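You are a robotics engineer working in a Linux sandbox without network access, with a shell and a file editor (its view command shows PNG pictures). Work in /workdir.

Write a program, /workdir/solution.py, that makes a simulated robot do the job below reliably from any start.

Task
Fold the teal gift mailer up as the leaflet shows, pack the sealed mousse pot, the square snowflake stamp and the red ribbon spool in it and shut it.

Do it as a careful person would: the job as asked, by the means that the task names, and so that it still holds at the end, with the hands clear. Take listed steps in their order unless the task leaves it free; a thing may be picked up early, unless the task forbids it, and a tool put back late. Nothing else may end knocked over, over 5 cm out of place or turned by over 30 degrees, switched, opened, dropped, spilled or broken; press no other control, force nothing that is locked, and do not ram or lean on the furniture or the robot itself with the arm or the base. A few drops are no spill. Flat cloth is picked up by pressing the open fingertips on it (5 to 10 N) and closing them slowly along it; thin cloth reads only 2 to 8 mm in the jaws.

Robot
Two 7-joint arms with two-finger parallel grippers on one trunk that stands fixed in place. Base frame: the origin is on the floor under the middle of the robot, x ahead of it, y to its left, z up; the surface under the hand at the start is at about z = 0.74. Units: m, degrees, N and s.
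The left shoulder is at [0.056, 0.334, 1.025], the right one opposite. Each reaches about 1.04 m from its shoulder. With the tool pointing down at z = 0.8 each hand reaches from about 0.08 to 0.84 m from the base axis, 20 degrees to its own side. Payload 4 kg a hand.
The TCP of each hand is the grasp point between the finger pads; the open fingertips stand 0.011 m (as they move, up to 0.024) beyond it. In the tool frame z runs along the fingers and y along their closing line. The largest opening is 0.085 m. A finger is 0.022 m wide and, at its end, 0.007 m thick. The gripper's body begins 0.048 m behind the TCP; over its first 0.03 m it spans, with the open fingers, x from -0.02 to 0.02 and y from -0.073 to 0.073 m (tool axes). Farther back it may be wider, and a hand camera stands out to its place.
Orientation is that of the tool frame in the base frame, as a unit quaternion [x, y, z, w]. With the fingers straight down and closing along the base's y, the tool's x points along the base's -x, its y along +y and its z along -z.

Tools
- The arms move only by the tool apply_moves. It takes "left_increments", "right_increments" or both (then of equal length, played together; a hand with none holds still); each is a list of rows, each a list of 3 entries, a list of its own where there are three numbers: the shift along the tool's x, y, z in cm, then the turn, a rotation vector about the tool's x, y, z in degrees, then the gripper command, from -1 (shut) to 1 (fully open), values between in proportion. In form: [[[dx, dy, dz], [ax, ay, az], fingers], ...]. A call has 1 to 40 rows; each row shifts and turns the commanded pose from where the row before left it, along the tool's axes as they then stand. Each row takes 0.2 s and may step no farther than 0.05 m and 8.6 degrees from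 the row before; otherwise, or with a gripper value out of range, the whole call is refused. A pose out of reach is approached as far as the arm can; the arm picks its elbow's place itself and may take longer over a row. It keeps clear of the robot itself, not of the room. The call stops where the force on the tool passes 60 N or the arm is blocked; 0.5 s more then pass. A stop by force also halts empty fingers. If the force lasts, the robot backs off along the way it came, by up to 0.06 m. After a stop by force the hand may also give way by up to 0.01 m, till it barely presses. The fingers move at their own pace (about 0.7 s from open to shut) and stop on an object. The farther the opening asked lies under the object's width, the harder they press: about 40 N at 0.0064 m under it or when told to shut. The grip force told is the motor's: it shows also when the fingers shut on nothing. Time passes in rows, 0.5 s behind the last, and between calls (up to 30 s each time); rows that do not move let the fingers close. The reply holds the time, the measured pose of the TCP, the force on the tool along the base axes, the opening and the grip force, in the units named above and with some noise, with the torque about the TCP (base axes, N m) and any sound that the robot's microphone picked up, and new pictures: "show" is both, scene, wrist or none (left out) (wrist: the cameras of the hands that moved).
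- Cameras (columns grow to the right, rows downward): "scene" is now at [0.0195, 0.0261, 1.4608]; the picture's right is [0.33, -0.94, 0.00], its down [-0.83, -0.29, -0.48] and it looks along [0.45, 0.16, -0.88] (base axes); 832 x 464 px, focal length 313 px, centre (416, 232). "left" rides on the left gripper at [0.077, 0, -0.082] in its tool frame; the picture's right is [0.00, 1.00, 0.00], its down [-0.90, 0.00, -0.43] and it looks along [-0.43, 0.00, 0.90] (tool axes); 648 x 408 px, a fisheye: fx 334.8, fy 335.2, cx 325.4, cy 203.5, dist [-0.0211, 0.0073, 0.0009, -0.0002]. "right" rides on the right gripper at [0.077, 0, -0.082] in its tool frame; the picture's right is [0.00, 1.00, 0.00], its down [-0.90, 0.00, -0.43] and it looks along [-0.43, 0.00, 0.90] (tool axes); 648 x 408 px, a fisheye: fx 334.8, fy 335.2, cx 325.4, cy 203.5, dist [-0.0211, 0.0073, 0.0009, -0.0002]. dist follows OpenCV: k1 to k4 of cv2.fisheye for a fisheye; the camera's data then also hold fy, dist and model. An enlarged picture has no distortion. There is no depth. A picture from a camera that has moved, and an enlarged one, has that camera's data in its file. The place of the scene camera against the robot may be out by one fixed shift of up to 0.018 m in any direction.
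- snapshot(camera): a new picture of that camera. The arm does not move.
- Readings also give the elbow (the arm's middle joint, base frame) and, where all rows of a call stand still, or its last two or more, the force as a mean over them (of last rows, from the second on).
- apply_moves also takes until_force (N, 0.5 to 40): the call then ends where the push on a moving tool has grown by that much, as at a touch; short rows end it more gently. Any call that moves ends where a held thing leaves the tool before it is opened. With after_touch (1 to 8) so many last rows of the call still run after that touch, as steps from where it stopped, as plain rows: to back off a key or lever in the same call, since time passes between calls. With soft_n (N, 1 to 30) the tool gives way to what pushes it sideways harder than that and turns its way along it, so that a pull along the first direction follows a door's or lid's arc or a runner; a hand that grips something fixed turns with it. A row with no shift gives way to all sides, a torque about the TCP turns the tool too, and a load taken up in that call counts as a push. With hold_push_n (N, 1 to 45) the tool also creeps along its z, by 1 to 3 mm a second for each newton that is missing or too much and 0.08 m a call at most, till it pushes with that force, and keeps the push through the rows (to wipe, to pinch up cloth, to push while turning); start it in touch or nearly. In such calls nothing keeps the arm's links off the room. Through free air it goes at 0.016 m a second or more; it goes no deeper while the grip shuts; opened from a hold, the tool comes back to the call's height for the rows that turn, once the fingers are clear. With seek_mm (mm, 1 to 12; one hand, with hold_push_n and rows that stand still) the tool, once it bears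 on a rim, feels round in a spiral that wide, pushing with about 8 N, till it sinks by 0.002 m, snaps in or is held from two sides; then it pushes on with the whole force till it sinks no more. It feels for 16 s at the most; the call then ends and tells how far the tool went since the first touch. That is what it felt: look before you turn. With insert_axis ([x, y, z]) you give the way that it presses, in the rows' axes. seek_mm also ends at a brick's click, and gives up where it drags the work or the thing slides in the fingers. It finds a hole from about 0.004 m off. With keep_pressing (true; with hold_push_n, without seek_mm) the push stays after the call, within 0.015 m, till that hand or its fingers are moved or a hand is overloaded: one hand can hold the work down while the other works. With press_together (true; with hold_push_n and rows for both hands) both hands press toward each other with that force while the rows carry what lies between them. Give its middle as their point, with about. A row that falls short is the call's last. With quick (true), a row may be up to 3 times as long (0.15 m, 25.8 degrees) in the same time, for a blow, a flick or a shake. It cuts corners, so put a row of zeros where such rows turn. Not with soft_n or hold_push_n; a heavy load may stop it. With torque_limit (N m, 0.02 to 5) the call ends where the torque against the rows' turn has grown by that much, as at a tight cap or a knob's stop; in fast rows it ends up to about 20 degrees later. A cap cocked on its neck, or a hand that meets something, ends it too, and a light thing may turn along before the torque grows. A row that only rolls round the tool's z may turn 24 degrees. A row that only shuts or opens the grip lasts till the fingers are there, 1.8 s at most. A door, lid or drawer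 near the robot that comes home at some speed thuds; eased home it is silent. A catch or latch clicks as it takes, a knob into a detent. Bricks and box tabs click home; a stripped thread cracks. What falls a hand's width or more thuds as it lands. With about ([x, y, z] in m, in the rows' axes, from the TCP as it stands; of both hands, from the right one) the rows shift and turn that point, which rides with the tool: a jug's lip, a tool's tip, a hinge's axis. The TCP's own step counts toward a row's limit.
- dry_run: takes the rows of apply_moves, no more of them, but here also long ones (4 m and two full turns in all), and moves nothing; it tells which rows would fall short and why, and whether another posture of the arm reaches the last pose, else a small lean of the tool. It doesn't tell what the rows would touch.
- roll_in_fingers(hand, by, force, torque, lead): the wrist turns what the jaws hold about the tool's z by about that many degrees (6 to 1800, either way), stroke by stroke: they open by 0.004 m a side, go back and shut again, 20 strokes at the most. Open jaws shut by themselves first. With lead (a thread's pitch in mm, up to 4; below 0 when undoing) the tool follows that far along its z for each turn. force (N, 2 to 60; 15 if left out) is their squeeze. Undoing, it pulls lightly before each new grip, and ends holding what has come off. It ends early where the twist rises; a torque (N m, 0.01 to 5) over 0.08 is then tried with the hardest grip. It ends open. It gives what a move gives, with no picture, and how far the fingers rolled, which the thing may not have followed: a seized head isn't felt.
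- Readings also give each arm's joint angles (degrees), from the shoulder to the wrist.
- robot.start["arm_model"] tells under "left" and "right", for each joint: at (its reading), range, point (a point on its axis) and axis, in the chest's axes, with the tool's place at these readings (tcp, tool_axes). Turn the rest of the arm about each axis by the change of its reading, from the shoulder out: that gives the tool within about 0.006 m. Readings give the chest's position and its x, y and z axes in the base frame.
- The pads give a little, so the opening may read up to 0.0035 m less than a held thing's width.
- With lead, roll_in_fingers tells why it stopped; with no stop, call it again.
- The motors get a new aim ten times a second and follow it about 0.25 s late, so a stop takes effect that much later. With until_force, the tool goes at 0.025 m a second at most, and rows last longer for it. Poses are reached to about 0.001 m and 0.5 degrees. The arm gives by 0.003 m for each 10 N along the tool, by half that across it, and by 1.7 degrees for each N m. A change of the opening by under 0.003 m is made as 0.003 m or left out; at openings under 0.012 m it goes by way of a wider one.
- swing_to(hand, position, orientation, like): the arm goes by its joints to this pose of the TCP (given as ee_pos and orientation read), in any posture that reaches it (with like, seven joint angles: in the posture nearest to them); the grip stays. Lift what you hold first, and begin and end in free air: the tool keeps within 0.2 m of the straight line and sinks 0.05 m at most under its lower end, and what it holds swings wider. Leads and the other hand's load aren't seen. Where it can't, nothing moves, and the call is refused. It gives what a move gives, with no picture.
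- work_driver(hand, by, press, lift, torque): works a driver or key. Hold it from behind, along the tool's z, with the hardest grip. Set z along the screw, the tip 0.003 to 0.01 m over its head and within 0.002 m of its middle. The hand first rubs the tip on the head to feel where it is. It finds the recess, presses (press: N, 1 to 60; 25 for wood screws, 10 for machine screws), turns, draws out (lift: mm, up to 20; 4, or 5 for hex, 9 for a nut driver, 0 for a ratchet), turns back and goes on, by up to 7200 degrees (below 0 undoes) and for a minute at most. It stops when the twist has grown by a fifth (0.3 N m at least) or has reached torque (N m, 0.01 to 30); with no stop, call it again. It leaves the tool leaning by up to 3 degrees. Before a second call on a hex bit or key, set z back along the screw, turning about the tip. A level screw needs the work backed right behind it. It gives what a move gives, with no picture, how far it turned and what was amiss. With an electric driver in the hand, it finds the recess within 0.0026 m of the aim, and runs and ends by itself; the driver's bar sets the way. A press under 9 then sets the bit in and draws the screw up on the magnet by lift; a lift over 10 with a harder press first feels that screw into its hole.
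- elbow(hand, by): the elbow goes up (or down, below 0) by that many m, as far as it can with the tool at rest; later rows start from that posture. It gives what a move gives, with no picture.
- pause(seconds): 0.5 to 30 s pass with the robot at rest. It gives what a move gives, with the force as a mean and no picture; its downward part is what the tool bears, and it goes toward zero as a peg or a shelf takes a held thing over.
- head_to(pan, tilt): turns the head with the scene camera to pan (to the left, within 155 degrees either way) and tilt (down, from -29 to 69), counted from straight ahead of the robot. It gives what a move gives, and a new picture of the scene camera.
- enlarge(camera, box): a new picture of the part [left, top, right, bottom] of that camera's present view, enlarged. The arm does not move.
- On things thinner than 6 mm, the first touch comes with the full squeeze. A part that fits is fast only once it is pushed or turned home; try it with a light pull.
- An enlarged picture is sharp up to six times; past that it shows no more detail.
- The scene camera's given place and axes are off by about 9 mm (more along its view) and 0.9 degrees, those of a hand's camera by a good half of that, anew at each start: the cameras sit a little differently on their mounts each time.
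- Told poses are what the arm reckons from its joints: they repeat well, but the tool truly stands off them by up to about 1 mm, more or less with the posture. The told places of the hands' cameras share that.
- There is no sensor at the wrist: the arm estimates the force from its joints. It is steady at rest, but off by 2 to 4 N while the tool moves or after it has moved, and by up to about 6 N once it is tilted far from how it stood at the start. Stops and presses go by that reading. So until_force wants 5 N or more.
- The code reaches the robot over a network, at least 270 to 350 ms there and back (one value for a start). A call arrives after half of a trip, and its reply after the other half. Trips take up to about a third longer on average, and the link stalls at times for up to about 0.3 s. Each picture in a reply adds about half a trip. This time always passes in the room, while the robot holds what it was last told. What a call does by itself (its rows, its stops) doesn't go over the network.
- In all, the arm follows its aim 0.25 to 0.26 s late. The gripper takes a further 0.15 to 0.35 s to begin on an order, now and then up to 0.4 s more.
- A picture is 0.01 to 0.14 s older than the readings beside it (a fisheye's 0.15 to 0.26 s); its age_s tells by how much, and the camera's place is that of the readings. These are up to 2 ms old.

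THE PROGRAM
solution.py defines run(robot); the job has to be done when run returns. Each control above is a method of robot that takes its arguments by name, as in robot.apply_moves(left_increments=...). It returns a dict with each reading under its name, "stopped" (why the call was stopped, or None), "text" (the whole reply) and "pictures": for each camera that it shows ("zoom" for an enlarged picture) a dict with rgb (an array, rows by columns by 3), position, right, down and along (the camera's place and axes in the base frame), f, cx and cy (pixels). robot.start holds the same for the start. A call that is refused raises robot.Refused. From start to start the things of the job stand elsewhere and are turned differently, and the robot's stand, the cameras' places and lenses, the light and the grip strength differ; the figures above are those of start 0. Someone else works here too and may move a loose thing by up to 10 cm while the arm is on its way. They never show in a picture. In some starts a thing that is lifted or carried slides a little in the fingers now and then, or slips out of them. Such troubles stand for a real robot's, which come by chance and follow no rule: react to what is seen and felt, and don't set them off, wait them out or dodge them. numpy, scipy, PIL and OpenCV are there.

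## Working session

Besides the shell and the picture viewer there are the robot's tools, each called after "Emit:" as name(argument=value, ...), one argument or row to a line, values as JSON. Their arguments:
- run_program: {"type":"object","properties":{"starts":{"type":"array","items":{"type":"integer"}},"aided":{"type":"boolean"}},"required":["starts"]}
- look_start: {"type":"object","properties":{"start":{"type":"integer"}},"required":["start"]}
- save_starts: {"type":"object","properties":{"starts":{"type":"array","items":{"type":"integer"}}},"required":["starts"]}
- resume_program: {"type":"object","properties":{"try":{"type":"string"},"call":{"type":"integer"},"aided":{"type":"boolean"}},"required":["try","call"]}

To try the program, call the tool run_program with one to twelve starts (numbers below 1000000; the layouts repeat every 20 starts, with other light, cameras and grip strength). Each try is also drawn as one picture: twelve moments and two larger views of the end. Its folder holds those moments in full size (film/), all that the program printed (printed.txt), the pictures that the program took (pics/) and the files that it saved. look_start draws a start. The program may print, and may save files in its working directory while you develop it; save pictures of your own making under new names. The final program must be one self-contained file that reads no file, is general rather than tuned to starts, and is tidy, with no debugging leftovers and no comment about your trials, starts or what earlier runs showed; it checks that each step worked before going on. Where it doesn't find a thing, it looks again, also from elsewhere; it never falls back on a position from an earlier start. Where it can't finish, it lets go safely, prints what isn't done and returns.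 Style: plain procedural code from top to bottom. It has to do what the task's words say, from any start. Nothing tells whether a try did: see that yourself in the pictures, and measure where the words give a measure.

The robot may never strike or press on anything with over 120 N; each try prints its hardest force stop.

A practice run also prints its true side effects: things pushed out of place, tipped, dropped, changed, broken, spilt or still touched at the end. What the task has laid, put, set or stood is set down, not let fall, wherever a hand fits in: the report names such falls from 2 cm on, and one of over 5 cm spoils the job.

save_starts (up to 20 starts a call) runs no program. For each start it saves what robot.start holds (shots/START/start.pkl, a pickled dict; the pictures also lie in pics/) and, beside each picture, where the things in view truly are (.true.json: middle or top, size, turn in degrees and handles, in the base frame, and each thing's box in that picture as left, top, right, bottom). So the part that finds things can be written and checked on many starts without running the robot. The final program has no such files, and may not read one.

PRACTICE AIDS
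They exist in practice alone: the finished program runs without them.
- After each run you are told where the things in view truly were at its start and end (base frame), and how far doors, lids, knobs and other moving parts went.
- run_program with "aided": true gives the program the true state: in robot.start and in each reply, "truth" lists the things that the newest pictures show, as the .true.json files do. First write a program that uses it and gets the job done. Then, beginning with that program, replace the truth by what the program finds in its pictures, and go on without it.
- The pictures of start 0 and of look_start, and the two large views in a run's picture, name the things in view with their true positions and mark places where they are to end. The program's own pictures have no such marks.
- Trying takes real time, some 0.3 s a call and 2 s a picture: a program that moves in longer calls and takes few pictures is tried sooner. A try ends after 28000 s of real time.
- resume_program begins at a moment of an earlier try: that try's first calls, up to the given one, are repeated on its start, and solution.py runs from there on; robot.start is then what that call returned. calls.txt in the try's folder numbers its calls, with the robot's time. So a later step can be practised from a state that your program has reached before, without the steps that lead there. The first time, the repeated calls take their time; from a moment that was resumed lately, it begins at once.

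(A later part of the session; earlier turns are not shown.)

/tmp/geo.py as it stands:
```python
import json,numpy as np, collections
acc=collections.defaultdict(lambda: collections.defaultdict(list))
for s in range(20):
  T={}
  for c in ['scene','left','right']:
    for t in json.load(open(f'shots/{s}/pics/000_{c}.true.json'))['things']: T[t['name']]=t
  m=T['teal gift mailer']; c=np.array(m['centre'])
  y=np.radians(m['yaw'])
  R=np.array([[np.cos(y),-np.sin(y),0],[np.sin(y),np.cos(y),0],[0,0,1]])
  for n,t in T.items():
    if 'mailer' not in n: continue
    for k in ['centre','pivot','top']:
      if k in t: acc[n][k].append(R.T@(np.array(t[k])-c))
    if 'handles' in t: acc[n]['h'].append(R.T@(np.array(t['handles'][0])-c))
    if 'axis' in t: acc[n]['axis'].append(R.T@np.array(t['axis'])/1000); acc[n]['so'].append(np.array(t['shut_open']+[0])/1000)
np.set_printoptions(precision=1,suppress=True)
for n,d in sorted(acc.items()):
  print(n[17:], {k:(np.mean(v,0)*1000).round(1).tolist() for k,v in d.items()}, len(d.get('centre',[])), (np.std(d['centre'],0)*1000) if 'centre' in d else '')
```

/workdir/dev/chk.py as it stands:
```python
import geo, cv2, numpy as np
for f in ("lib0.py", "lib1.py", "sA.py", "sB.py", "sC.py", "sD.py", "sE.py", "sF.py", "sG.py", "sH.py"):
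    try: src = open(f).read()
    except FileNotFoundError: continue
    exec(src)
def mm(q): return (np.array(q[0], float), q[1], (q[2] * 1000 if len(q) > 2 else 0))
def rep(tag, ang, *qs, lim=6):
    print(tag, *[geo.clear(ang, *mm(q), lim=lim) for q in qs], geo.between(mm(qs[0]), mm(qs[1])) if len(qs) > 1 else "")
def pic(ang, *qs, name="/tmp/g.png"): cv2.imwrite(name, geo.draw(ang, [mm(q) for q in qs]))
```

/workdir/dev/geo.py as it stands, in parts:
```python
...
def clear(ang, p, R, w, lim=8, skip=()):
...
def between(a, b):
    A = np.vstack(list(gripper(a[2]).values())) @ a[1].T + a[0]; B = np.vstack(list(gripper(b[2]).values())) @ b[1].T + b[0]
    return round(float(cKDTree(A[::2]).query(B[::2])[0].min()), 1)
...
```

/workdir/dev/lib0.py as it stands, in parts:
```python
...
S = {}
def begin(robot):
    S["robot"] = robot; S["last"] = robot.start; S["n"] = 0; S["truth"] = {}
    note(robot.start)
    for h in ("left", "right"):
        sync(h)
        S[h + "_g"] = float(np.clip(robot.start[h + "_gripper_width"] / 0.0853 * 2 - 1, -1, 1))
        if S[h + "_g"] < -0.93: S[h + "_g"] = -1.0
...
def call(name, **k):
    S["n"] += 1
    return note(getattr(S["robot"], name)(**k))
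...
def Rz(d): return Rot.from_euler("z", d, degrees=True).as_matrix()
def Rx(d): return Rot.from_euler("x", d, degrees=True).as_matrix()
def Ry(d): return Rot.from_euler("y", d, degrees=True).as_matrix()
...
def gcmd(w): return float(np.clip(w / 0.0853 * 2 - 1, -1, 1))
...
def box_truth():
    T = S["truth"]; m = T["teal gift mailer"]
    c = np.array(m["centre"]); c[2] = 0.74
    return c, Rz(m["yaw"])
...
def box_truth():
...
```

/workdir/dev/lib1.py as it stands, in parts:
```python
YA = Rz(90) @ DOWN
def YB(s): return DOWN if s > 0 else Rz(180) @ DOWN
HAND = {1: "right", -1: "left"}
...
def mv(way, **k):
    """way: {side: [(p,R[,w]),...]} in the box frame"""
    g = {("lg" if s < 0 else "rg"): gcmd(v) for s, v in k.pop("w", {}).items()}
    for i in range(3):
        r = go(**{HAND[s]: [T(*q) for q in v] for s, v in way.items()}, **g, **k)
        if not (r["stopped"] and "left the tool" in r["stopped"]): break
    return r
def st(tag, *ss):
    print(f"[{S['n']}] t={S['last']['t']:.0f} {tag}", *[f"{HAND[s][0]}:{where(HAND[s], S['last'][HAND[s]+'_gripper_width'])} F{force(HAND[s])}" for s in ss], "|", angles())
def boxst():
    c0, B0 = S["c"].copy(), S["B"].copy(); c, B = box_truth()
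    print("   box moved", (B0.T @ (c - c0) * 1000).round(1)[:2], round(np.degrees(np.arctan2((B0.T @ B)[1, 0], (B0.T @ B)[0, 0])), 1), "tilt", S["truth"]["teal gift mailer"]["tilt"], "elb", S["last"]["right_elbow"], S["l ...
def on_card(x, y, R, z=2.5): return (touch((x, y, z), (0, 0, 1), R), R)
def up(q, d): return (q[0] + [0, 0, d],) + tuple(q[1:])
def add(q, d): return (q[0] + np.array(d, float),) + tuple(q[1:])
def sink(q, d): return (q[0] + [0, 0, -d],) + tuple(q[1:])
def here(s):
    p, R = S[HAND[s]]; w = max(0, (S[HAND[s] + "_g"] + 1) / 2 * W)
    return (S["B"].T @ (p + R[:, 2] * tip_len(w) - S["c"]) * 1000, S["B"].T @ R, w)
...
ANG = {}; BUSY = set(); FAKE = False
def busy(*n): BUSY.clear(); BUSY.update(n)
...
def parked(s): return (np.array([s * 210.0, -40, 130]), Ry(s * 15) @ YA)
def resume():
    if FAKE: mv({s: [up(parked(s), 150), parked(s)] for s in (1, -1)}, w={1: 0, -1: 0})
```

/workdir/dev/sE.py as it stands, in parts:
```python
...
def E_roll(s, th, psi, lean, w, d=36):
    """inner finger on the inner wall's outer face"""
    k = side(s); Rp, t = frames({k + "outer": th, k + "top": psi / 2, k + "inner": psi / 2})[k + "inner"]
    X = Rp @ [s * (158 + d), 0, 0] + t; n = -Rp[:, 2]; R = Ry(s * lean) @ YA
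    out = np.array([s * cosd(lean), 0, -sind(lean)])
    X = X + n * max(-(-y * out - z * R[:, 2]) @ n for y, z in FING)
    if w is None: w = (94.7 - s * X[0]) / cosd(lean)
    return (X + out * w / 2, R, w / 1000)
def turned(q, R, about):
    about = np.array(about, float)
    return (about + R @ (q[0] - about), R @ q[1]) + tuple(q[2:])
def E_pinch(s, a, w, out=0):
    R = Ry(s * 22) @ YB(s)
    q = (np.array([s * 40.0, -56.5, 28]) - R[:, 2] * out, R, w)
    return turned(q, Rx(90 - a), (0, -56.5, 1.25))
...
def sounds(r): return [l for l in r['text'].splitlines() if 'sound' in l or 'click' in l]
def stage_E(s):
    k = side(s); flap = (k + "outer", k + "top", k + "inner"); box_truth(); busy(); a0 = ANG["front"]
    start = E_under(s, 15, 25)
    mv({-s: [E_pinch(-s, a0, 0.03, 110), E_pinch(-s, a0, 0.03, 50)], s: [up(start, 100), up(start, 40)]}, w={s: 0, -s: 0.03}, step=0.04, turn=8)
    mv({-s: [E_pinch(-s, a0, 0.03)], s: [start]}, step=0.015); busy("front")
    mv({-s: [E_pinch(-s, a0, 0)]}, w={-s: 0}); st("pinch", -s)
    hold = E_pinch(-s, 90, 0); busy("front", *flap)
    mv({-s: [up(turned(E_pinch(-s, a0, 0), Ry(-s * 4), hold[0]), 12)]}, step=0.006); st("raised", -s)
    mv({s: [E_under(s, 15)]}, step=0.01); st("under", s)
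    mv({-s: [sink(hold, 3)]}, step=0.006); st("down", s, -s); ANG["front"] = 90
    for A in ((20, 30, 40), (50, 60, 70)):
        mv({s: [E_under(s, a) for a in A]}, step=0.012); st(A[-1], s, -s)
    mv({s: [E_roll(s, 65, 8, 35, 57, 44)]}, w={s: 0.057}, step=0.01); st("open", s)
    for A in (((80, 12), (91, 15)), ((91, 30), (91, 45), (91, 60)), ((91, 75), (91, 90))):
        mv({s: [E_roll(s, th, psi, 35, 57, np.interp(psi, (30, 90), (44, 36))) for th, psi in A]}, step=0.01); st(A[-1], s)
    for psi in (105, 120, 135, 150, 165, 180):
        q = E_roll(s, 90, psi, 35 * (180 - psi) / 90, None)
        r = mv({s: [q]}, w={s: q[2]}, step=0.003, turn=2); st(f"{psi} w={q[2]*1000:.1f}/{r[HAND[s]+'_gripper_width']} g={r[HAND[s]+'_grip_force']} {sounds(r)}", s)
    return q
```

View /tmp/a.png

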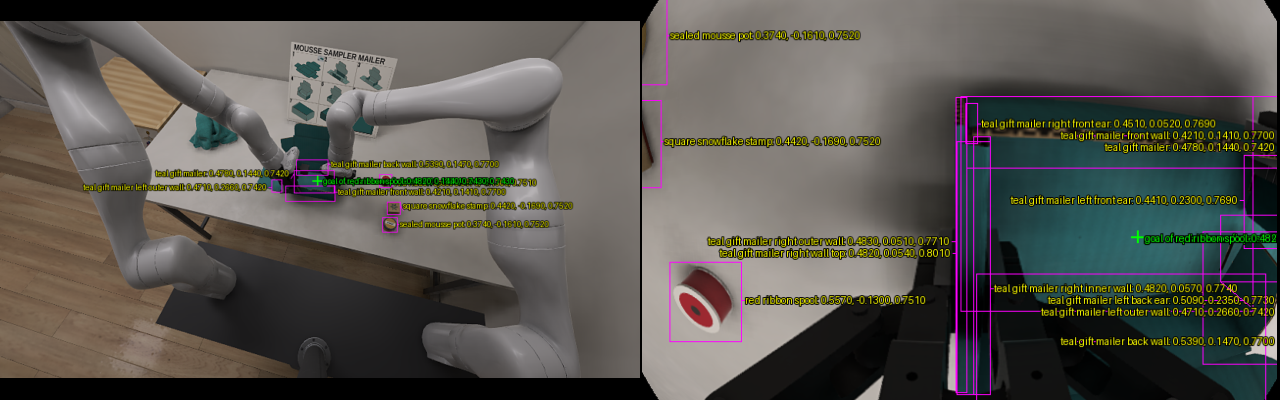

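```bash
cd /workdir/dev; cat > m.py <<'E'
def run(robot):
    begin(robot); box_truth(); ANG.update(front=81, back=79, ear=91); resume()
    print(robot.start["text"][:900]); st("start", 1, -1); S["right_g"] = gcmd(0.0096)
    q = here(1)
    for d in (2, 4, 7, 10):
        r = mv({1: [sink(q, d)]}, step=0.002); st(f"down {d} g={r['right_grip_force']} {sounds(r)}", 1)
    r = mv({1: [sink(q, 10)]}, w={1: 0.007}); st(f"tight {r['right_gripper_width']} g={r['right_grip_force']} {sounds(r)}", 1)
    r = mv({1: [sink(q, 14)]}, step=0.002); st(f"down {r['right_gripper_width']} g={r['right_grip_force']} {sounds(r)}", 1)
    r = mv({1: [sink(q, 8)]}, w={1: 0.03}); st(f"open {r['right_gripper_width']} g={r['right_grip_force']} {sounds(r)}", 1)
    call("pause", seconds=1); st("end")
E
./mk.sh lib0.py lib1.py sA.py sB.py sC.py sD.py sE.py m.py
```

```text
(no output)
```

Emit:
resume_program(
  try="runs/030_start7",
  call=87,
  aided=true,
)

```text
start 7: the program ran to its end; ended at 245 s after 8 calls; force stops 0; side effects: sampler front is still touched; sampler right inner is still touched; picture: runs/031_start7/film.png
truly, at the start (base frame, m): teal gift mailer middle [0.424, 0.186, 0.741], turned -78.0 degrees; sealed mousse pot middle [0.374, -0.161, 0.752], turned -96.0 degrees; teal gift mailer inside top [0.428, 0.187, 0.743], turned -78.0 degrees; square snowflake stamp middle [0.442, -0.169, 0.752], turned -80.0 degrees; red ribbon spool middle [0.557, -0.13, 0.751], turned -77.0 degrees; teal gift mailer left lid wing middle [0.569, 0.323, 0.741], turned to 0.0 degrees (shut 90.0, open 0.0); teal gift mailer left back ear middle [0.482, 0.316, 0.741], turned to 0.0 degrees (shut 90.0, open 0.0); teal gift mailer lid middle [0.59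, 0.222, 0.741], turned to -0.0 degrees (shut 90.0, open 0.0); teal gift mailer back wall middle [0.508, 0.204, 0.741], turned to -0.0 degrees (shut 90.0, open 0.0); teal gift mailer left outer wall middle [0.398, 0.306, 0.741], turned to -0.0 degrees (shut 90.0, open 0.0); teal gift mailer tuck flap middle [0.668, 0.239, 0.741], turned to -0.0 degrees (shut 90.0, open 0.0); teal gift mailer left wall top middle [0.391, 0.337, 0.741], turned to 0.0 degrees (shut 90.0, open 0.0); teal gift mailer left inner wall middle [0.385, 0.368, 0.741], turned to 0.0 degrees (shut 90.0, open 0.0); teal gift mailer right lid wing middle [0.612, 0.121, 0.741], turned to 0.0 degrees (shut 90.0, open 0.0); teal gift mailer right back ear middle [0.531, 0.092, 0.741], turned to 0.0 degrees (shut 90.0, open 0.0); teal gift mailer left front ear middle [0.318, 0.28, 0.741], turned to -0.0 degrees (shut 90.0, open 0.0)
truly, at the end (base frame, m): teal gift mailer middle [0.478, 0.143, 0.742], turned -87.0 degrees; sealed mousse pot middle [0.374, -0.161, 0.752], turned -96.0 degrees; teal gift mailer inside top [0.482, 0.143, 0.743], turned -87.0 degrees; square snowflake stamp middle [0.442, -0.169, 0.752], turned -80.0 degrees; red ribbon spool middle [0.557, -0.13, 0.751], turned -77.0 degrees; teal gift mailer right inner wall middle [0.482, 0.063, 0.776], turned to 106.8 degrees (shut 90.0, open 0.0); teal gift mailer right outer wall middle [0.483, 0.05, 0.771], turned to 89.2 degrees (shut 90.0, open 0.0); teal gift mailer right wall top middle [0.483, 0.052, 0.802], turned to 58.6 degrees (shut 90.0, open 0.0); teal gift mailer right front ear middle [0.451, 0.052, 0.77], turned to 89.5 degrees (shut 90.0, open 0.0); teal gift mailer right back ear middle [0.518, 0.055, 0.773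], turned to 89.3 degrees (shut 90.0, open 0.0); teal gift mailer left front ear middle [0.441, 0.229, 0.769], turned to 95.3 degrees (shut 90.0, open 0.0); teal gift mailer front wall middle [0.421, 0.14, 0.77], turned to 89.8 degrees (shut 90.0, open 0.0); teal gift mailer left back ear middle [0.509, 0.235, 0.772], turned to 90.7 degrees (shut 90.0, open 0.0); teal gift mailer right lid wing middle [0.552, 0.044, 0.855], turned to 9.3 degrees (shut 90.0, open 0.0); teal gift mailer left outer wall middle [0.471, 0.266, 0.742], turned to 0.8 degrees (shut 90.0, open 0.0); teal gift mailer back wall middle [0.538, 0.146, 0.771], turned to 81.7 degrees (shut 90.0, open 0.0)
truly, parts that move: teal gift mailer left lid wing turns from 90 (shut) to 0 (open) degrees: 0 at the start, 0 to 0 on the way, 0 at the end; teal gift mailer left back ear turns from 90 (shut) to 0 (open) degrees: 0 at the start, 0 to 90.8 on the way, 90.7 at the end; teal gift mailer lid turns from 90 (shut) to 0 (open) degrees: -0 at the start, -0 to 0.4 on the way, 0.4 at the end; teal gift mailer back wall turns from 90 (shut) to 0 (open) degrees: -0 at the start, -0 to 81.7 on the way, 81.7 at the end; teal gift mailer left outer wall turns from 90 (shut) to 0 (open) degrees: -0 at the start, -0 to 2.9 on the way, 0.8 at the end; teal gift mailer tuck flap turns from 90 (shut) to 0 (open) degrees: -0 at the start, -0 to -0 on the way, -0 at the end; teal gift mailer left wall top turns from 90 (shut) to 0 (open) degrees: 0 at the start, 0 to 0.4 on the way, 0.4 at the end; teal gift mailer left inner wall turns from 90 (shut) to 0 (open) degrees: 0 at the start, 0 to 0.2 on the way, 0.2 at the end
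t: 233.6
left_ee_pos: [0.4187, 0.1894, 0.7897]
left_orientation: [0.712, -0.676, 0.137, 0.129]
left_force: [-0.7, 1.9, -0.2]
left_wrist_torque: [-0.5, -0.1, -0.04]
left_gripper_width: 0.0032
left_grip_force: 23.8
left_joint angles: [-26.0, 44.0, -43.2, 122.9, 22.0, 19.1, 59.3]
left_elbow: [0.317, 0.463, 1.3309]
right_ee_pos: [0.4821, 0.0548, 0.7886]
right_orientation: [-0.026, 1.0, -0.001, 0.0]
right_force: [2.1, -0.2, 2.5]
right_wrist_torque: [0.21, 0.19, 0.06]
right_gripper_width: 0.012
right_grip_force: 12.3
right_joint angles: [20.2, 59.5, -45.5, 76.6, 44.3, 62.0, 110.9]
right_elbow: [0.4009, -0.212, 1.2421]
right joints allow a turn about the tool's z of: [350.0, -70.0]
chest position: [-0.0001, 0.0, 1.0248]
chest axes: [[1.0, 0.0, 0.0001], [0.0, 1.0, 0.0], [-0.0001, 0.0, 1.0]]
head pan, tilt: [14.5, 61.9]
[0] t=234 start r:[88.6 -0.4 24.1] F[0.3 2.1 2.5] l:[-40.3 -56.5  27.1] F[-1.9 -0.6 -0.2] | B=81 F=90 Lbe=91 Lfe=95 Rbe=90 Rfe=90 Ri=115 Rw=9 Ro=90 Rt=61
[1] t=235 down 2 g=4.5 [] r:[89.4 -0.3 23.7] F[1.7 0.3 6.4] | Ri=119
[2] t=236 down 4 g=5.4 [] r:[89.4 -0.3 23.2] F[1.5 0.2 7. ] | 
[3] t=237 down 7 g=5.0 [] r:[89.6  0.3 20.3] F[1.6 0.4 7.8] | 
[4] t=238 down 10 g=5.9 [] r:[89.4  0.2 17.1] F[2.3 1.2 8.3] | 
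[5] t=240 tight 0.0092 g=10.3 [] r:[89.2  0.2 16.4] F[0.7 1.5 6.3] | 
[6] t=242 down 0.0092 g=9.8 [] r:[89.2  0.2 16.4] F[ 2.4 -0.2 13.1] | 
[7] t=243 open 0.0296 g=0.9 [] r:[89.3 -0.8 15.9] F[-1.2  1.1  0.7] | Ri=107 Rt=59
[8] t=245 end |
```

```bash
cd /workdir/dev
cat > m.py <<'E'
def run(robot):
    begin(robot); box_truth(); ANG.update(front=90, back=81, ear=90, Router=90, Rtop=60, Rinner=119); resume(); busy("front", "Router", "Rinner", "Rtop")
    if FAKE: mv({1: [E_roll(1, 90, 180, 0, None)], -1: [E_pinch(-1, 90, 0)]}, w={1: 0.0096}); print("---")
    S["right_g"] = gcmd(0.0096); S["left_g"] = -1
    q = here(1)
    mv({-1: [E_pinch(-1, 88, 0.025)]}, w={-1: 0.025}); mv({-1: [E_pinch(-1, 85, 0.025, 60)]}); st("released", 1)
    R = Ry(-30) @ Rx(25) @ YB(-1)
    p = on_card(88, -32, R, 63)
    mv({-1: [add(p, (-40, -20, 40)), up(p, 6)]}, w={-1: 0}, step=0.02)
    for d in (0, 3, 6, 9, 12, 15, 18):
        r = mv({-1: [sink(p, d)]}, step=0.003); st(f"down {d} g={r['right_grip_force']} {sounds(r)}", -1)
    r = mv({-1: [up(p, 10), add(p, (-40, -20, 40))]}, step=0.01); st("off", 1)
    r = mv({1: [q]}, w={1: 0.03}); st(f"open {r['right_gripper_width']} g={r['right_grip_force']} {sounds(r)}", 1)
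    call("pause", seconds=1); st("end")
E
./mk.sh lib0.py lib1.py sA.py sB.py sC.py sD.py sE.py m.py; python3 fake.py 0.478 0.144 | cut -c1-300
```

```text
!! call 2 line 314 (13 rows): {'left padP/Lfear': (9, -1.2), 'left padM/Lfear': (9, -1.2), 'left fol/Lfear': (9, -0.3), 'right fol/Rfear': (10, -0.6), 'right padP/Rfear': (11, -1.0), 'right padP/Rbear': (11, 0.2), 'right fol/Rbear': (11, 1.6)}
!! call 5 line 320 (9 rows): {'hands': (8, 0.4)}
!! call 6 line 322 (3 rows): {'hands': (0, 0.4)}
!! call 7 line 322 (1 rows): {'hands': (0, 0.3)}
!! call 8 line 322 (1 rows): {'hands': (0, 0.5)}
!! call 9 line 322 (2 rows): {'hands': (1, 0.3), 'left padP/Rfear': (1, 2.6)}
!! call 10 line 322 (1 rows): {'left padP/Rfear': (0, 0.0), 'left padM/Rfear': (0, 2.9), 'hands': (0, 0.4)}
!! call 11 line 322 (2 rows): {'left padP/Rfear': (0, -1.2), 'left padM/Rfear': (1, 0.6), 'left fol/Rfear': (1, 0.5), 'hands': (1, 0.4)}
!! call 12 line 322 (1 rows): {'left padP/Rfear': (0, -1.2), 'left padM/Rfear': (0, -1.2), 'left fol/Rfear': (0, -1.1), 'hands': (0, 0.3)}
!! call 13 line 323 (9 rows): {'left padP/Rfear': (0, 2.9), 'hands': (6, 0.2)}
!! call 14 line 324 (1 rows): {'hands': (0, 1.9)}
calls 15 time 25
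```

```bash
cd /workdir/dev; cat > /tmp/t.py <<'E'
import sys; sys.path.insert(0,'/workdir/dev')
exec(open('chk.py').read())
A=dict(front=82, back=81, ear=90, Router=90, Rtop=60, Rinner=119)
q=E_roll(1,90,180,0,None)
for nm,Y in (("YB",YB(-1)),("YA",YA)):
  for ly in (30,45,55):
    for lx in (15,25,35):
        R = Ry(-ly) @ Rx(lx) @ Y
        p = on_card(88, -38, R, 61)
        print(nm,ly,lx, geo.between(mm(q),mm(p)), geo.clear(A,*mm(p),lim=5,skip=("Rtop","Rinner","Router","Rfear")))
E
python3 /tmp/t.py
```

```text
YB 30 15 0.3 {}
YB 30 25 0.8 {}
YB 30 35 0.9 {}
YB 45 15 0.5 {}
YB 45 25 0.8 {}
YB 45 35 0.9 {}
YB 55 15 0.9 {}
YB 55 25 0.8 {}
YB 55 35 0.8 {}
YA 30 15 0.3 {}
YA 30 25 0.3 {}
YA 30 35 0.6 {}
YA 45 15 0.5 {}
YA 45 25 0.5 {}
YA 45 35 0.4 {}
YA 55 15 2.7 {}
YA 55 25 1.1 {}
YA 55 35 0.2 {}
```

```bash
cd /workdir/dev; cat > /tmp/t.py <<'E'
import sys; sys.path.insert(0,'/workdir/dev')
exec(open('chk.py').read())
A=dict(front=82, back=81, ear=90, Router=90, Rtop=60, Rinner=119)
best=[]
for qy,qlx,qly in ((0,0,0),(25,0,0),(25,-10,0)):
  q=E_roll(1,90,180,0,None); q=(q[0]+[0,qy,0],Rx(qlx)@q[1],q[2])
  for yaw in (0,45,90,135,180,-45,-90,-135):
   for lean in (45,60):
    for az in (20,45,70):
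        R = Rz(az)@Ry(-lean) @ Rz(yaw)@YB(-1)
        p = on_card(88, -38, R, 61)
        best.append((geo.between(mm(q),mm(p)),qy,qlx,yaw,lean,az, geo.clear(A,*mm(p),lim=3,skip=("Rtop","Rinner","Router","Rfear"))))
for b in sorted(best,key=lambda b:-b[0])[:8]: print(b)
for b in sorted([b for b in best if b[1]==0],key=lambda b:-b[0])[:8]: print(b)
E
python3 /tmp/t.py
```

```text
(31.7, 25, -10, 0, 60, 70, {})
(31.6, 25, -10, 180, 60, 70, {})
(29.7, 25, -10, 180, 60, 45, {})
(29.2, 25, -10, 0, 60, 45, {})
(28.9, 25, -10, 180, 60, 20, {'cam/front': -1.2})
(23.2, 25, -10, 45, 60, 70, {})
(23.2, 25, -10, -135, 60, 70, {})
(21.9, 25, -10, 45, 60, 45, {})
(5.7, 0, 0, 135, 60, 45, {})
(5.6, 0, 0, 180, 60, 45, {})
(5.5, 0, 0, -45, 60, 45, {})
(5.1, 0, 0, 135, 60, 20, {})
(4.9, 0, 0, 90, 60, 20, {'knuckle/front': -0.8})
(4.9, 0, 0, -90, 60, 20, {'knuckle/front': -0.8})
(4.7, 0, 0, 180, 60, 20, {'cam/front': -1.2})
(4.4, 0, 0, -45, 60, 20, {})
```

```bash
cd /workdir/dev; cat > m.py <<'E'
def run(robot):
    begin(robot); box_truth(); ANG.update(front=90, back=81, ear=90, Router=90, Rtop=60, Rinner=119); resume(); busy("front", "Router", "Rinner", "Rtop", "Rfear", "Rbear")
    if FAKE: mv({1: [E_roll(1, 90, 180, 0, None)], -1: [E_pinch(-1, 90, 0)]}, w={1: 0.0096}); print("---")
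    S["right_g"] = gcmd(0.0096); S["left_g"] = -1
    w = 0.0135
    mv({1: [(np.array([89.4, 0, 24]), YA, w)]}, w={1: w}); st("loose", 1)
    R = Rx(48) @ YA
    mv({1: [(np.array([89.4, 37, 24]), R, w)]}, step=0.005, turn=5); st("leant", 1)
    for z in (21, 18, 15, 12, 9, 6, 3):
        r = mv({1: [(np.array([89.4, 37, z]), R, w)]}, step=0.003); st(f"down {z} g={r['right_grip_force']} {sounds(r)}", 1)
    call("snapshot", camera="left")
    r = mv({1: [(np.array([89.4, 37, 3]), R, w)]}, w={1: 0.009}); st(f"tight {r['right_gripper_width']} g={r['right_grip_force']} {sounds(r)}", 1)
    r = mv({1: [(np.array([89.4, 37, 24]), R, w)]}, w={1: 0.03}); st(f"open {r['right_gripper_width']} g={r['right_grip_force']} {sounds(r)}", 1)
    call("pause", seconds=1); st("end")
E
./mk.sh lib0.py lib1.py sA.py sB.py sC.py sD.py sE.py m.py; python3 fake.py 0.478 0.144 | cut -c1-300
```

```text
!! call 2 line 314 (13 rows): {'left padP/Lfear': (9, -1.2), 'left padM/Lfear': (9, -1.2), 'left fol/Lfear': (9, -0.3)}
!! call 11 line 321 (2 rows): {'right cam/table': (1, 1.8)}
!! call 13 line 323 (1 rows): {'right cam/table': (0, 1.8)}
calls 15 time 23
```

Emit:
resume_program(
  try="runs/030_start7",
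  call=87,
  aided=true,
)

```text
start 7: the program ran to its end; ended at 251 s after 13 calls; force stops 0; side effects: sampler front is still touched; sampler right roll is still touched; sampler right inner is still touched; picture: runs/032_start7/film.png
truly, at the start (base frame, m): teal gift mailer middle [0.424, 0.186, 0.741], turned -78.0 degrees; sealed mousse pot middle [0.374, -0.161, 0.752], turned -96.0 degrees; teal gift mailer inside top [0.428, 0.187, 0.743], turned -78.0 degrees; square snowflake stamp middle [0.442, -0.169, 0.752], turned -80.0 degrees; red ribbon spool middle [0.557, -0.13, 0.751], turned -77.0 degrees; teal gift mailer left lid wing middle [0.569, 0.323, 0.741], turned to 0.0 degrees (shut 90.0, open 0.0); teal gift mailer left back ear middle [0.482, 0.316, 0.741], turned to 0.0 degrees (shut 90.0, open 0.0); teal gift mailer lid middle [0.59, 0.222, 0.741], turned to -0.0 degrees (shut 90.0, open 0.0); teal gift mailer back wall middle [0.508, 0.204, 0.741], turned to -0.0 degrees (shut 90.0, open 0.0); teal gift mailer left outer wall middle [0.398, 0.306, 0.741], turned to -0.0 degrees (shut 90.0, open 0.0); teal gift mailer tuck flap middle [0.668, 0.239, 0.741], turned to -0.0 degrees (shut 90.0, open 0.0); teal gift mailer left wall top middle [0.391, 0.337, 0.741], turned to 0.0 degrees (shut 90.0, open 0.0); teal gift mailer left inner wall middle [0.385, 0.368, 0.741], turned to 0.0 degrees (shut 90.0, open 0.0); teal gift mailer right lid wing middle [0.612, 0.121, 0.741], turned to 0.0 degrees (shut 90.0, open 0.0); teal gift mailer right back ear middle [0.531, 0.092, 0.741], turned to 0.0 degrees (shut 90.0, open 0.0); teal gift mailer left front ear middle [0.318, 0.28, 0.741], turned to -0.0 degrees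 (shut 90.0, open 0.0)
truly, at the end (base frame, m): teal gift mailer middle [0.478, 0.144, 0.742], turned -87.0 degrees; sealed mousse pot middle [0.374, -0.161, 0.752], turned -96.0 degrees; teal gift mailer inside top [0.482, 0.144, 0.743], turned -87.0 degrees; square snowflake stamp middle [0.442, -0.169, 0.752], turned -80.0 degrees; red ribbon spool middle [0.557, -0.13, 0.751], turned -77.0 degrees; teal gift mailer right back ear middle [0.518, 0.055, 0.773], turned to 89.3 degrees (shut 90.0, open 0.0); teal gift mailer right outer wall middle [0.483, 0.05, 0.771], turned to 89.2 degrees (shut 90.0, open 0.0); teal gift mailer right inner wall middle [0.482, 0.062, 0.775], turned to 102.6 degrees (shut 90.0, open 0.0); teal gift mailer right wall top middle [0.483, 0.053, 0.801], turned to 64.7 degrees (shut 90.0, open 0.0); teal gift mailer left front ear middle [0.441, 0.229, 0.769], turned to 95.3 degrees (shut 90.0, open 0.0); teal gift mailer right front ear middle [0.451, 0.052, 0.769], turned to 89.5 degrees (shut 90.0, open 0.0); teal gift mailer front wall middle [0.421, 0.141, 0.77], turned to 89.9 degrees (shut 90.0, open 0.0); teal gift mailer right lid wing middle [0.553, 0.044, 0.855], turned to 9.3 degrees (shut 90.0, open 0.0); teal gift mailer back wall middle [0.538, 0.147, 0.77], turned to 81.5 degrees (shut 90.0, open 0.0); teal gift mailer left back ear middle [0.509, 0.235, 0.773], turned to 90.7 degrees (shut 90.0, open 0.0); teal gift mailer left outer wall middle [0.471, 0.266, 0.742], turned to 0.7 degrees (shut 90.0, open 0.0)
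truly, parts that move: teal gift mailer left lid wing turns from 90 (shut) to 0 (open) degrees: 0 at the start, 0 to 0 on the way, 0 at the end; teal gift mailer left back ear turns from 90 (shut) to 0 (open) degrees: 0 at the start, 0 to 90.7 on the way, 90.7 at the end; teal gift mailer lid turns from 90 (shut) to 0 (open) degrees: -0 at the start, -0 to 0.3 on the way, 0.3 at the end; teal gift mailer back wall turns from 90 (shut) to 0 (open) degrees: -0 at the start, -0 to 82.6 on the way, 81.5 at the end; teal gift mailer left outer wall turns from 90 (shut) to 0 (open) degrees: -0 at the start, -0 to 0.8 on the way, 0.7 at the end; teal gift mailer tuck flap turns from 90 (shut) to 0 (open) degrees: -0 at the start, -0 to -0 on the way, -0 at the end; teal gift mailer left wall top turns from 90 (shut) to 0 (open) degrees: 0 at the start, 0 to 0.4 on the way, 0.4 at the end; teal gift mailer left inner wall turns from 90 (shut) to 0 (open) degrees: 0 at the start, 0 to 0 on the way, 0 at the end
[1] t=235 loose r:[89.4 -0.4 22.9] F[-0.9  0.9  0.9] | B=81 F=90 Lbe=91 Lfe=95 Rfe=90 Ri=116 Ro=90 Rt=58
[2] t=238 leant r:[89.5 36.8 23.7] F[-0.1  0.1  3.1] | Rt=60
[3] t=239 down 21 g=0.8 [] r:[89.1 36.9 23.2] F[ 0.5 -1.   6.6] | Ri=114 Rt=63
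[4] t=240 down 18 g=0.4 [] r:[88.6 37.  23. ] F[ 0.6 -2.1 10.4] | Ri=111 Rt=66
[5] t=242 down 15 g=0.2 [] r:[88.1 37.  22.5] F[ 1.4 -2.8 13.9] | Ri=108 Rt=69
[6] t=243 down 12 g=0.0 [] r:[87.9 37.  22. ] F[ 2.3 -2.5 19.1] | 
[7] t=244 down 9 g=0.0 [] r:[87.8 37.1 21.7] F[ 2.7 -3.4 24.2] | 
[8] t=245 down 6 g=0.1 [] r:[87.7 37.1 21.5] F[ 3.8 -4.3 27.8] | 
[9] t=246 down 3 g=0.0 [] r:[87.3 37.1 21.3] F[ 5.4 -5.9 32.8] | 
[11] t=248 tight 0.0124 g=14.5 [] r:[87.5 37.  21.3] F[ 5.5 -5.7 32.8] | Rbe=91 Rfe=92 Rw=9
[12] t=249 open 0.0304 g=0.7 [] r:[90.1 36.5 24. ] F[0.5 1.  1.2] | Rfe=90 Ri=103 Rt=65
[13] t=251 end |
```

```bash
cd /workdir/dev; python3 - <<'E'
s=open('m.py').read()
i=s.index("    for z in (21")
s=s[:i]+'''    w = 0.0085
    r = mv({1: [(np.array([89.8, 37, 25]), R, w)]}, w={1: w}); st(f"tight {r['right_gripper_width']} g={r['right_grip_force']} {sounds(r)}", 1)
    for z in (21, 18, 15, 12, 9, 6):
        r = mv({1: [(np.array([89.8, 37, z]), R, w)]}, step=0.003); st(f"down {z} {r['right_gripper_width']} g={r['right_grip_force']} {sounds(r)}", 1)
    r = mv({1: [(np.array([89.8, 37, 24]), R, w)]}, w={1: 0.03}); st(f"open {r['right_gripper_width']} g={r['right_grip_force']} {sounds(r)}", 1)
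    call("pause", seconds=1); st("end")
'''
open('m.py','w').write(s)
E
./mk.sh lib0.py lib1.py sA.py sB.py sC.py sD.py sE.py m.py
```

```text
(no output)
```

Emit:
resume_program(
  try="runs/030_start7",
  call=87,
  aided=true,
)

```text
start 7: the program ran to its end; ended at 250 s after 11 calls; force stops 0; side effects: sampler front is still touched; picture: runs/033_start7/film.png
truly, at the start (base frame, m): teal gift mailer middle [0.424, 0.186, 0.741], turned -78.0 degrees; sealed mousse pot middle [0.374, -0.161, 0.752], turned -96.0 degrees; teal gift mailer inside top [0.428, 0.187, 0.743], turned -78.0 degrees; square snowflake stamp middle [0.442, -0.169, 0.752], turned -80.0 degrees; red ribbon spool middle [0.557, -0.13, 0.751], turned -77.0 degrees; teal gift mailer left lid wing middle [0.569, 0.323, 0.741], turned to 0.0 degrees (shut 90.0, open 0.0); teal gift mailer left back ear middle [0.482, 0.316, 0.741], turned to 0.0 degrees (shut 90.0, open 0.0); teal gift mailer lid middle [0.59, 0.222, 0.741], turned to -0.0 degrees (shut 90.0, open 0.0); teal gift mailer back wall middle [0.508, 0.204, 0.741], turned to -0.0 degrees (shut 90.0, open 0.0); teal gift mailer left outer wall middle [0.398, 0.306, 0.741], turned to -0.0 degrees (shut 90.0, open 0.0); teal gift mailer tuck flap middle [0.668, 0.239, 0.741], turned to -0.0 degrees (shut 90.0, open 0.0); teal gift mailer left wall top middle [0.391, 0.337, 0.741], turned to 0.0 degrees (shut 90.0, open 0.0); teal gift mailer left inner wall middle [0.385, 0.368, 0.741], turned to 0.0 degrees (shut 90.0, open 0.0); teal gift mailer right lid wing middle [0.612, 0.121, 0.741], turned to 0.0 degrees (shut 90.0, open 0.0); teal gift mailer right back ear middle [0.531, 0.092, 0.741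], turned to 0.0 degrees (shut 90.0, open 0.0); teal gift mailer left front ear middle [0.318, 0.28, 0.741], turned to -0.0 degrees (shut 90.0, open 0.0)
truly, at the end (base frame, m): teal gift mailer middle [0.478, 0.144, 0.742], turned -87.0 degrees; sealed mousse pot middle [0.374, -0.161, 0.752], turned -96.0 degrees; teal gift mailer inside top [0.482, 0.144, 0.743], turned -87.0 degrees; square snowflake stamp middle [0.442, -0.169, 0.752], turned -80.0 degrees; red ribbon spool middle [0.557, -0.13, 0.751], turned -77.0 degrees; teal gift mailer right outer wall middle [0.483, 0.05, 0.771], turned to 89.5 degrees (shut 90.0, open 0.0); teal gift mailer right inner wall middle [0.483, 0.057, 0.772], turned to 94.9 degrees (shut 90.0, open 0.0); teal gift mailer right wall top middle [0.483, 0.054, 0.8], turned to 84.3 degrees (shut 90.0, open 0.0); teal gift mailer left front ear middle [0.441, 0.229, 0.769], turned to 95.3 degrees (shut 90.0, open 0.0); teal gift mailer right front ear middle [0.451, 0.052, 0.769], turned to 89.5 degrees (shut 90.0, open 0.0); teal gift mailer front wall middle [0.421, 0.141, 0.77], turned to 89.8 degrees (shut 90.0, open 0.0); teal gift mailer right lid wing middle [0.541, 0.044, 0.855], turned to 9.3 degrees (shut 90.0, open 0.0); teal gift mailer left back ear middle [0.505, 0.235, 0.77], turned to 90.7 degrees (shut 90.0, open 0.0); teal gift mailer back wall middle [0.535, 0.147, 0.771], turned to 87.8 degrees (shut 90.0, open 0.0); teal gift mailer left outer wall middle [0.471, 0.266, 0.742], turned to 0.7 degrees (shut 90.0, open 0.0); teal gift mailer lid middle [0.539, 0.147, 0.854], turned to 0.3 degrees (shut 90.0, open 0.0)
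truly, parts that move: teal gift mailer left lid wing turns from 90 (shut) to 0 (open) degrees: 0 at the start, 0 to 0 on the way, 0 at the end; teal gift mailer left back ear turns from 90 (shut) to 0 (open) degrees: 0 at the start, 0 to 90.7 on the way, 90.7 at the end; teal gift mailer lid turns from 90 (shut) to 0 (open) degrees: -0 at the start, -0 to 0.3 on the way, 0.3 at the end; teal gift mailer back wall turns from 90 (shut) to 0 (open) degrees: -0 at the start, -0 to 87.8 on the way, 87.8 at the end; teal gift mailer left outer wall turns from 90 (shut) to 0 (open) degrees: -0 at the start, -0 to 0.8 on the way, 0.7 at the end; teal gift mailer tuck flap turns from 90 (shut) to 0 (open) degrees: -0 at the start, -0 to -0 on the way, -0 at the end; teal gift mailer left wall top turns from 90 (shut) to 0 (open) degrees: 0 at the start, 0 to 0.4 on the way, 0.4 at the end; teal gift mailer left inner wall turns from 90 (shut) to 0 (open) degrees: 0 at the start, 0 to 0 on the way, 0 at the end
[1] t=235 loose r:[89.4 -0.4 22.9] F[-0.9  1.1  1.1] | B=81 F=90 Lbe=91 Lfe=95 Rfe=90 Ri=116 Ro=90 Rt=58
[2] t=238 leant r:[89.5 36.8 23.7] F[-0.1  0.1  3.1] | Rt=60
[3] t=239 tight 0.0092 g=3.4 [] r:[89.9 36.3 23.7] F[-1.2  0.9  0.3] | Ri=118
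[4] t=241 down 21 0.0092 g=3.8 [] r:[89.7 36.4 23.6] F[-0.9 -0.7  6.7] | 
[5] t=242 down 18 0.0096 g=3.9 [] r:[89.7 36.5 23.3] F[ 0.3 -2.2 11.4] | Ri=116 Rt=64
[6] t=243 down 15 0.0096 g=3.9 [] r:[89.7 36.8 23.3] F[ 0.9 -3.2 15. ] | Ri=114 Rt=66
[7] t=244 down 12 0.0096 g=4.1 [] r:[89.6 36.9 22.7] F[ 2.  -4.3 19.9] | Ri=111 Rt=69
[8] t=245 down 9 0.0096 g=4.7 [] r:[89.5 37.  22.1] F[ 2.2 -4.5 22.5] | B=83 Ri=107 Rt=73
[9] t=247 down 6 0.0096 g=4.7 ['heard: click, click'] r:[89.3 37.2 21.1] F[ 3.1 -5.9 27. ] | Ri=100 Rt=80
[10] t=248 open 0.0304 g=0.1 [] r:[90.7 36.2 23.6] F[ 0.2  2.1 -0.9] | B=88 Ri=95 Rt=84
[11] t=250 end |
```

```bash
cd /workdir/dev
python3 - <<'E'
s=open('sE.py').read()
s=s.replace("mv({-s: [up(turned(E_pinch(-s, a0, 0), Ry(-s * 4), hold[0]), 12)]}, step=0.006)","mv({-s: [up(turned(E_pinch(-s, a0 - 5, 0), Ry(-s * 4.5), hold[0]), 15)]}, step=0.006)")
s=s.replace("    return q\n","""    r = mv({s: [q]}, w={s: 0.0075}); st(f"tight {r[HAND[s]+'_gripper_width']} g={r[HAND[s]+'_grip_force']} {sounds(r)}", s)
    if not sounds(r):
        R = Rx(48) @ YA; w = 0.0135; busy("front", *flap, k + "fear", k + "bear")
        r = mv({s: [(np.array([s * 89.6, 0, 24]), YA, w)]}, w={s: w}); st(f"loose {sounds(r)}", s)
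        mv({s: [(np.array([s * 89.6, 37, 27]), R, w)]}, step=0.005, turn=5); w = 0.0085
        mv({s: [(np.array([s * 89.8, 37, 27]), R, w)]}, w={s: w})
        for z in (21, 15, 12, 9, 6, 3):
            r = mv({s: [(np.array([s * 89.8, 37, z]), R, w)]}, step=0.003); st(f"down {z} {sounds(r)}", s)
            if sounds(r): break
    leave_wall(s)
def leave_wall(s):
    q = here(s); p = q[0].copy(); p[2] = 26; q = (p, q[1], 0.03)
    mv({s: [q], -s: [E_pinch(-s, 90, 0.03)]}, w={s: 0.03, -s: 0.03})
    mv({s: [add(q, -q[1][:, 2] * 30 + [0, 0, 50]), parked(s)], -s: [E_pinch(-s, 90, 0.03, 70), parked(-s)]}); st("left"); boxst()
""")
open('sE.py','w').write(s)
open('m.py','w').write('''def run(robot):
    begin(robot); box_truth(); ANG.update(front=88, back=88, ear=90, Router=90, Rtop=85, Rinner=95); resume()
    if FAKE: mv({1: [(np.array([89.8, 37, 27]), Rx(48) @ YA, 0.03)], -1: [E_pinch(-1, 90, 0)]}, w={1: 0.03}); print("---")
    leave_wall(1)
    stage_E(-1)
    call("snapshot", camera="right"); call("snapshot", camera="scene"); st("end")
''')
E
./mk.sh lib0.py lib1.py sA.py sB.py sC.py sD.py sE.py m.py; python3 fake.py 0.478 0.144 | cut -c1-300
```

```text
!! call 2 line 327 (13 rows): {'left padP/front': (9, -1.2), 'left padM/front': (12, -0.5), 'left padP/Lfear': (9, -1.2), 'left padM/Lfear': (9, -1.2), 'left fol/front': (10, -1.2), 'left fol/Lfear': (9, -1.2), 'right padP/Router': (10, -1.2), 'right fol/Router': (9, -1.2), 'right fol/Rtop': (9, -1.
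!! call 17 line 310 (3 rows): {'left padP/Lfear': (1, 3.0), 'left padP/Lbear': (1, 3.0)}
!! call 18 line 310 (3 rows): {'left padP/Lfear': (1, 2.7), 'left padP/Lbear': (1, 2.7)}
!! call 19 line 310 (3 rows): {'left padP/Lfear': (1, 2.4), 'left padP/Lbear': (1, 2.4)}
!! call 20 line 310 (3 rows): {'left padP/Lfear': (1, 2.2), 'left padP/Lbear': (1, 2.2)}
!! call 21 line 310 (3 rows): {'left padP/Lfear': (1, 2.0), 'left padP/Lbear': (1, 2.0)}
!! call 22 line 310 (3 rows): {'left padP/Lfear': (1, 2.1), 'left padP/Lbear': (1, 2.1)}
!! call 23 line 311 (1 rows): {'left padP/Lfear': (0, 2.7), 'left padP/Lbear': (0, 2.7), 'left padM/Lfear': (0, 2.8), 'left padM/Lbear': (0, 2.8)}
!! call 25 line 315 (10 rows): {'left IK': (9, 14, [2.0, 57.0, -31.0, 145.0, 148.0, 77.0, 16.0])}
!! call 26 line 316 (1 rows): {'left IK': (0, 14, [2.0, 57.0, -31.0, 145.0, 148.0, 77.0, 16.0])}
!! call 27 line 318 (3 rows): {'left IK': (2, 12, [2.0, 59.0, -31.0, 145.0, 148.0, 78.0, 16.0])}
!! call 28 line 318 (3 rows): {'left IK': (2, 10, [2.0, 60.0, -31.0, 145.0, 149.0, 79.0, 16.0])}
!! call 29 line 318 (2 rows): {'left IK': (1, 9, [2.0, 61.0, -30.0, 145.0, 149.0, 80.0, 16.0])}
!! call 30 line 318 (2 rows): {'left IK': (1, 8, [2.0, 62.0, -30.0, 145.0, 149.0, 80.0, 16.0])}
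!! call 31 line 318 (2 rows): {'left IK': (1, 7, [2.0, 62.0, -30.0, 145.0, 150.0, 81.0, 16.0])}
!! call 32 line 318 (2 rows): {'left IK': (1, 6, [2.0, 63.0, -30.0, 145.0, 150.0, 81.0, 15.0]), 'left cam/table': (1, 1.8)}
!! call 33 line 320 (1 rows): {'left IK': (0, 13, [1.0, 58.0, -32.0, 145.0, 148.0, 78.0, 17.0])}
!! call 34 line 320 (16 rows): {'left IK': (4, 19, [-14.0, 33.0, -42.0, 145.0, 137.0, 45.0, 29.0])}
calls 36 time 63
```

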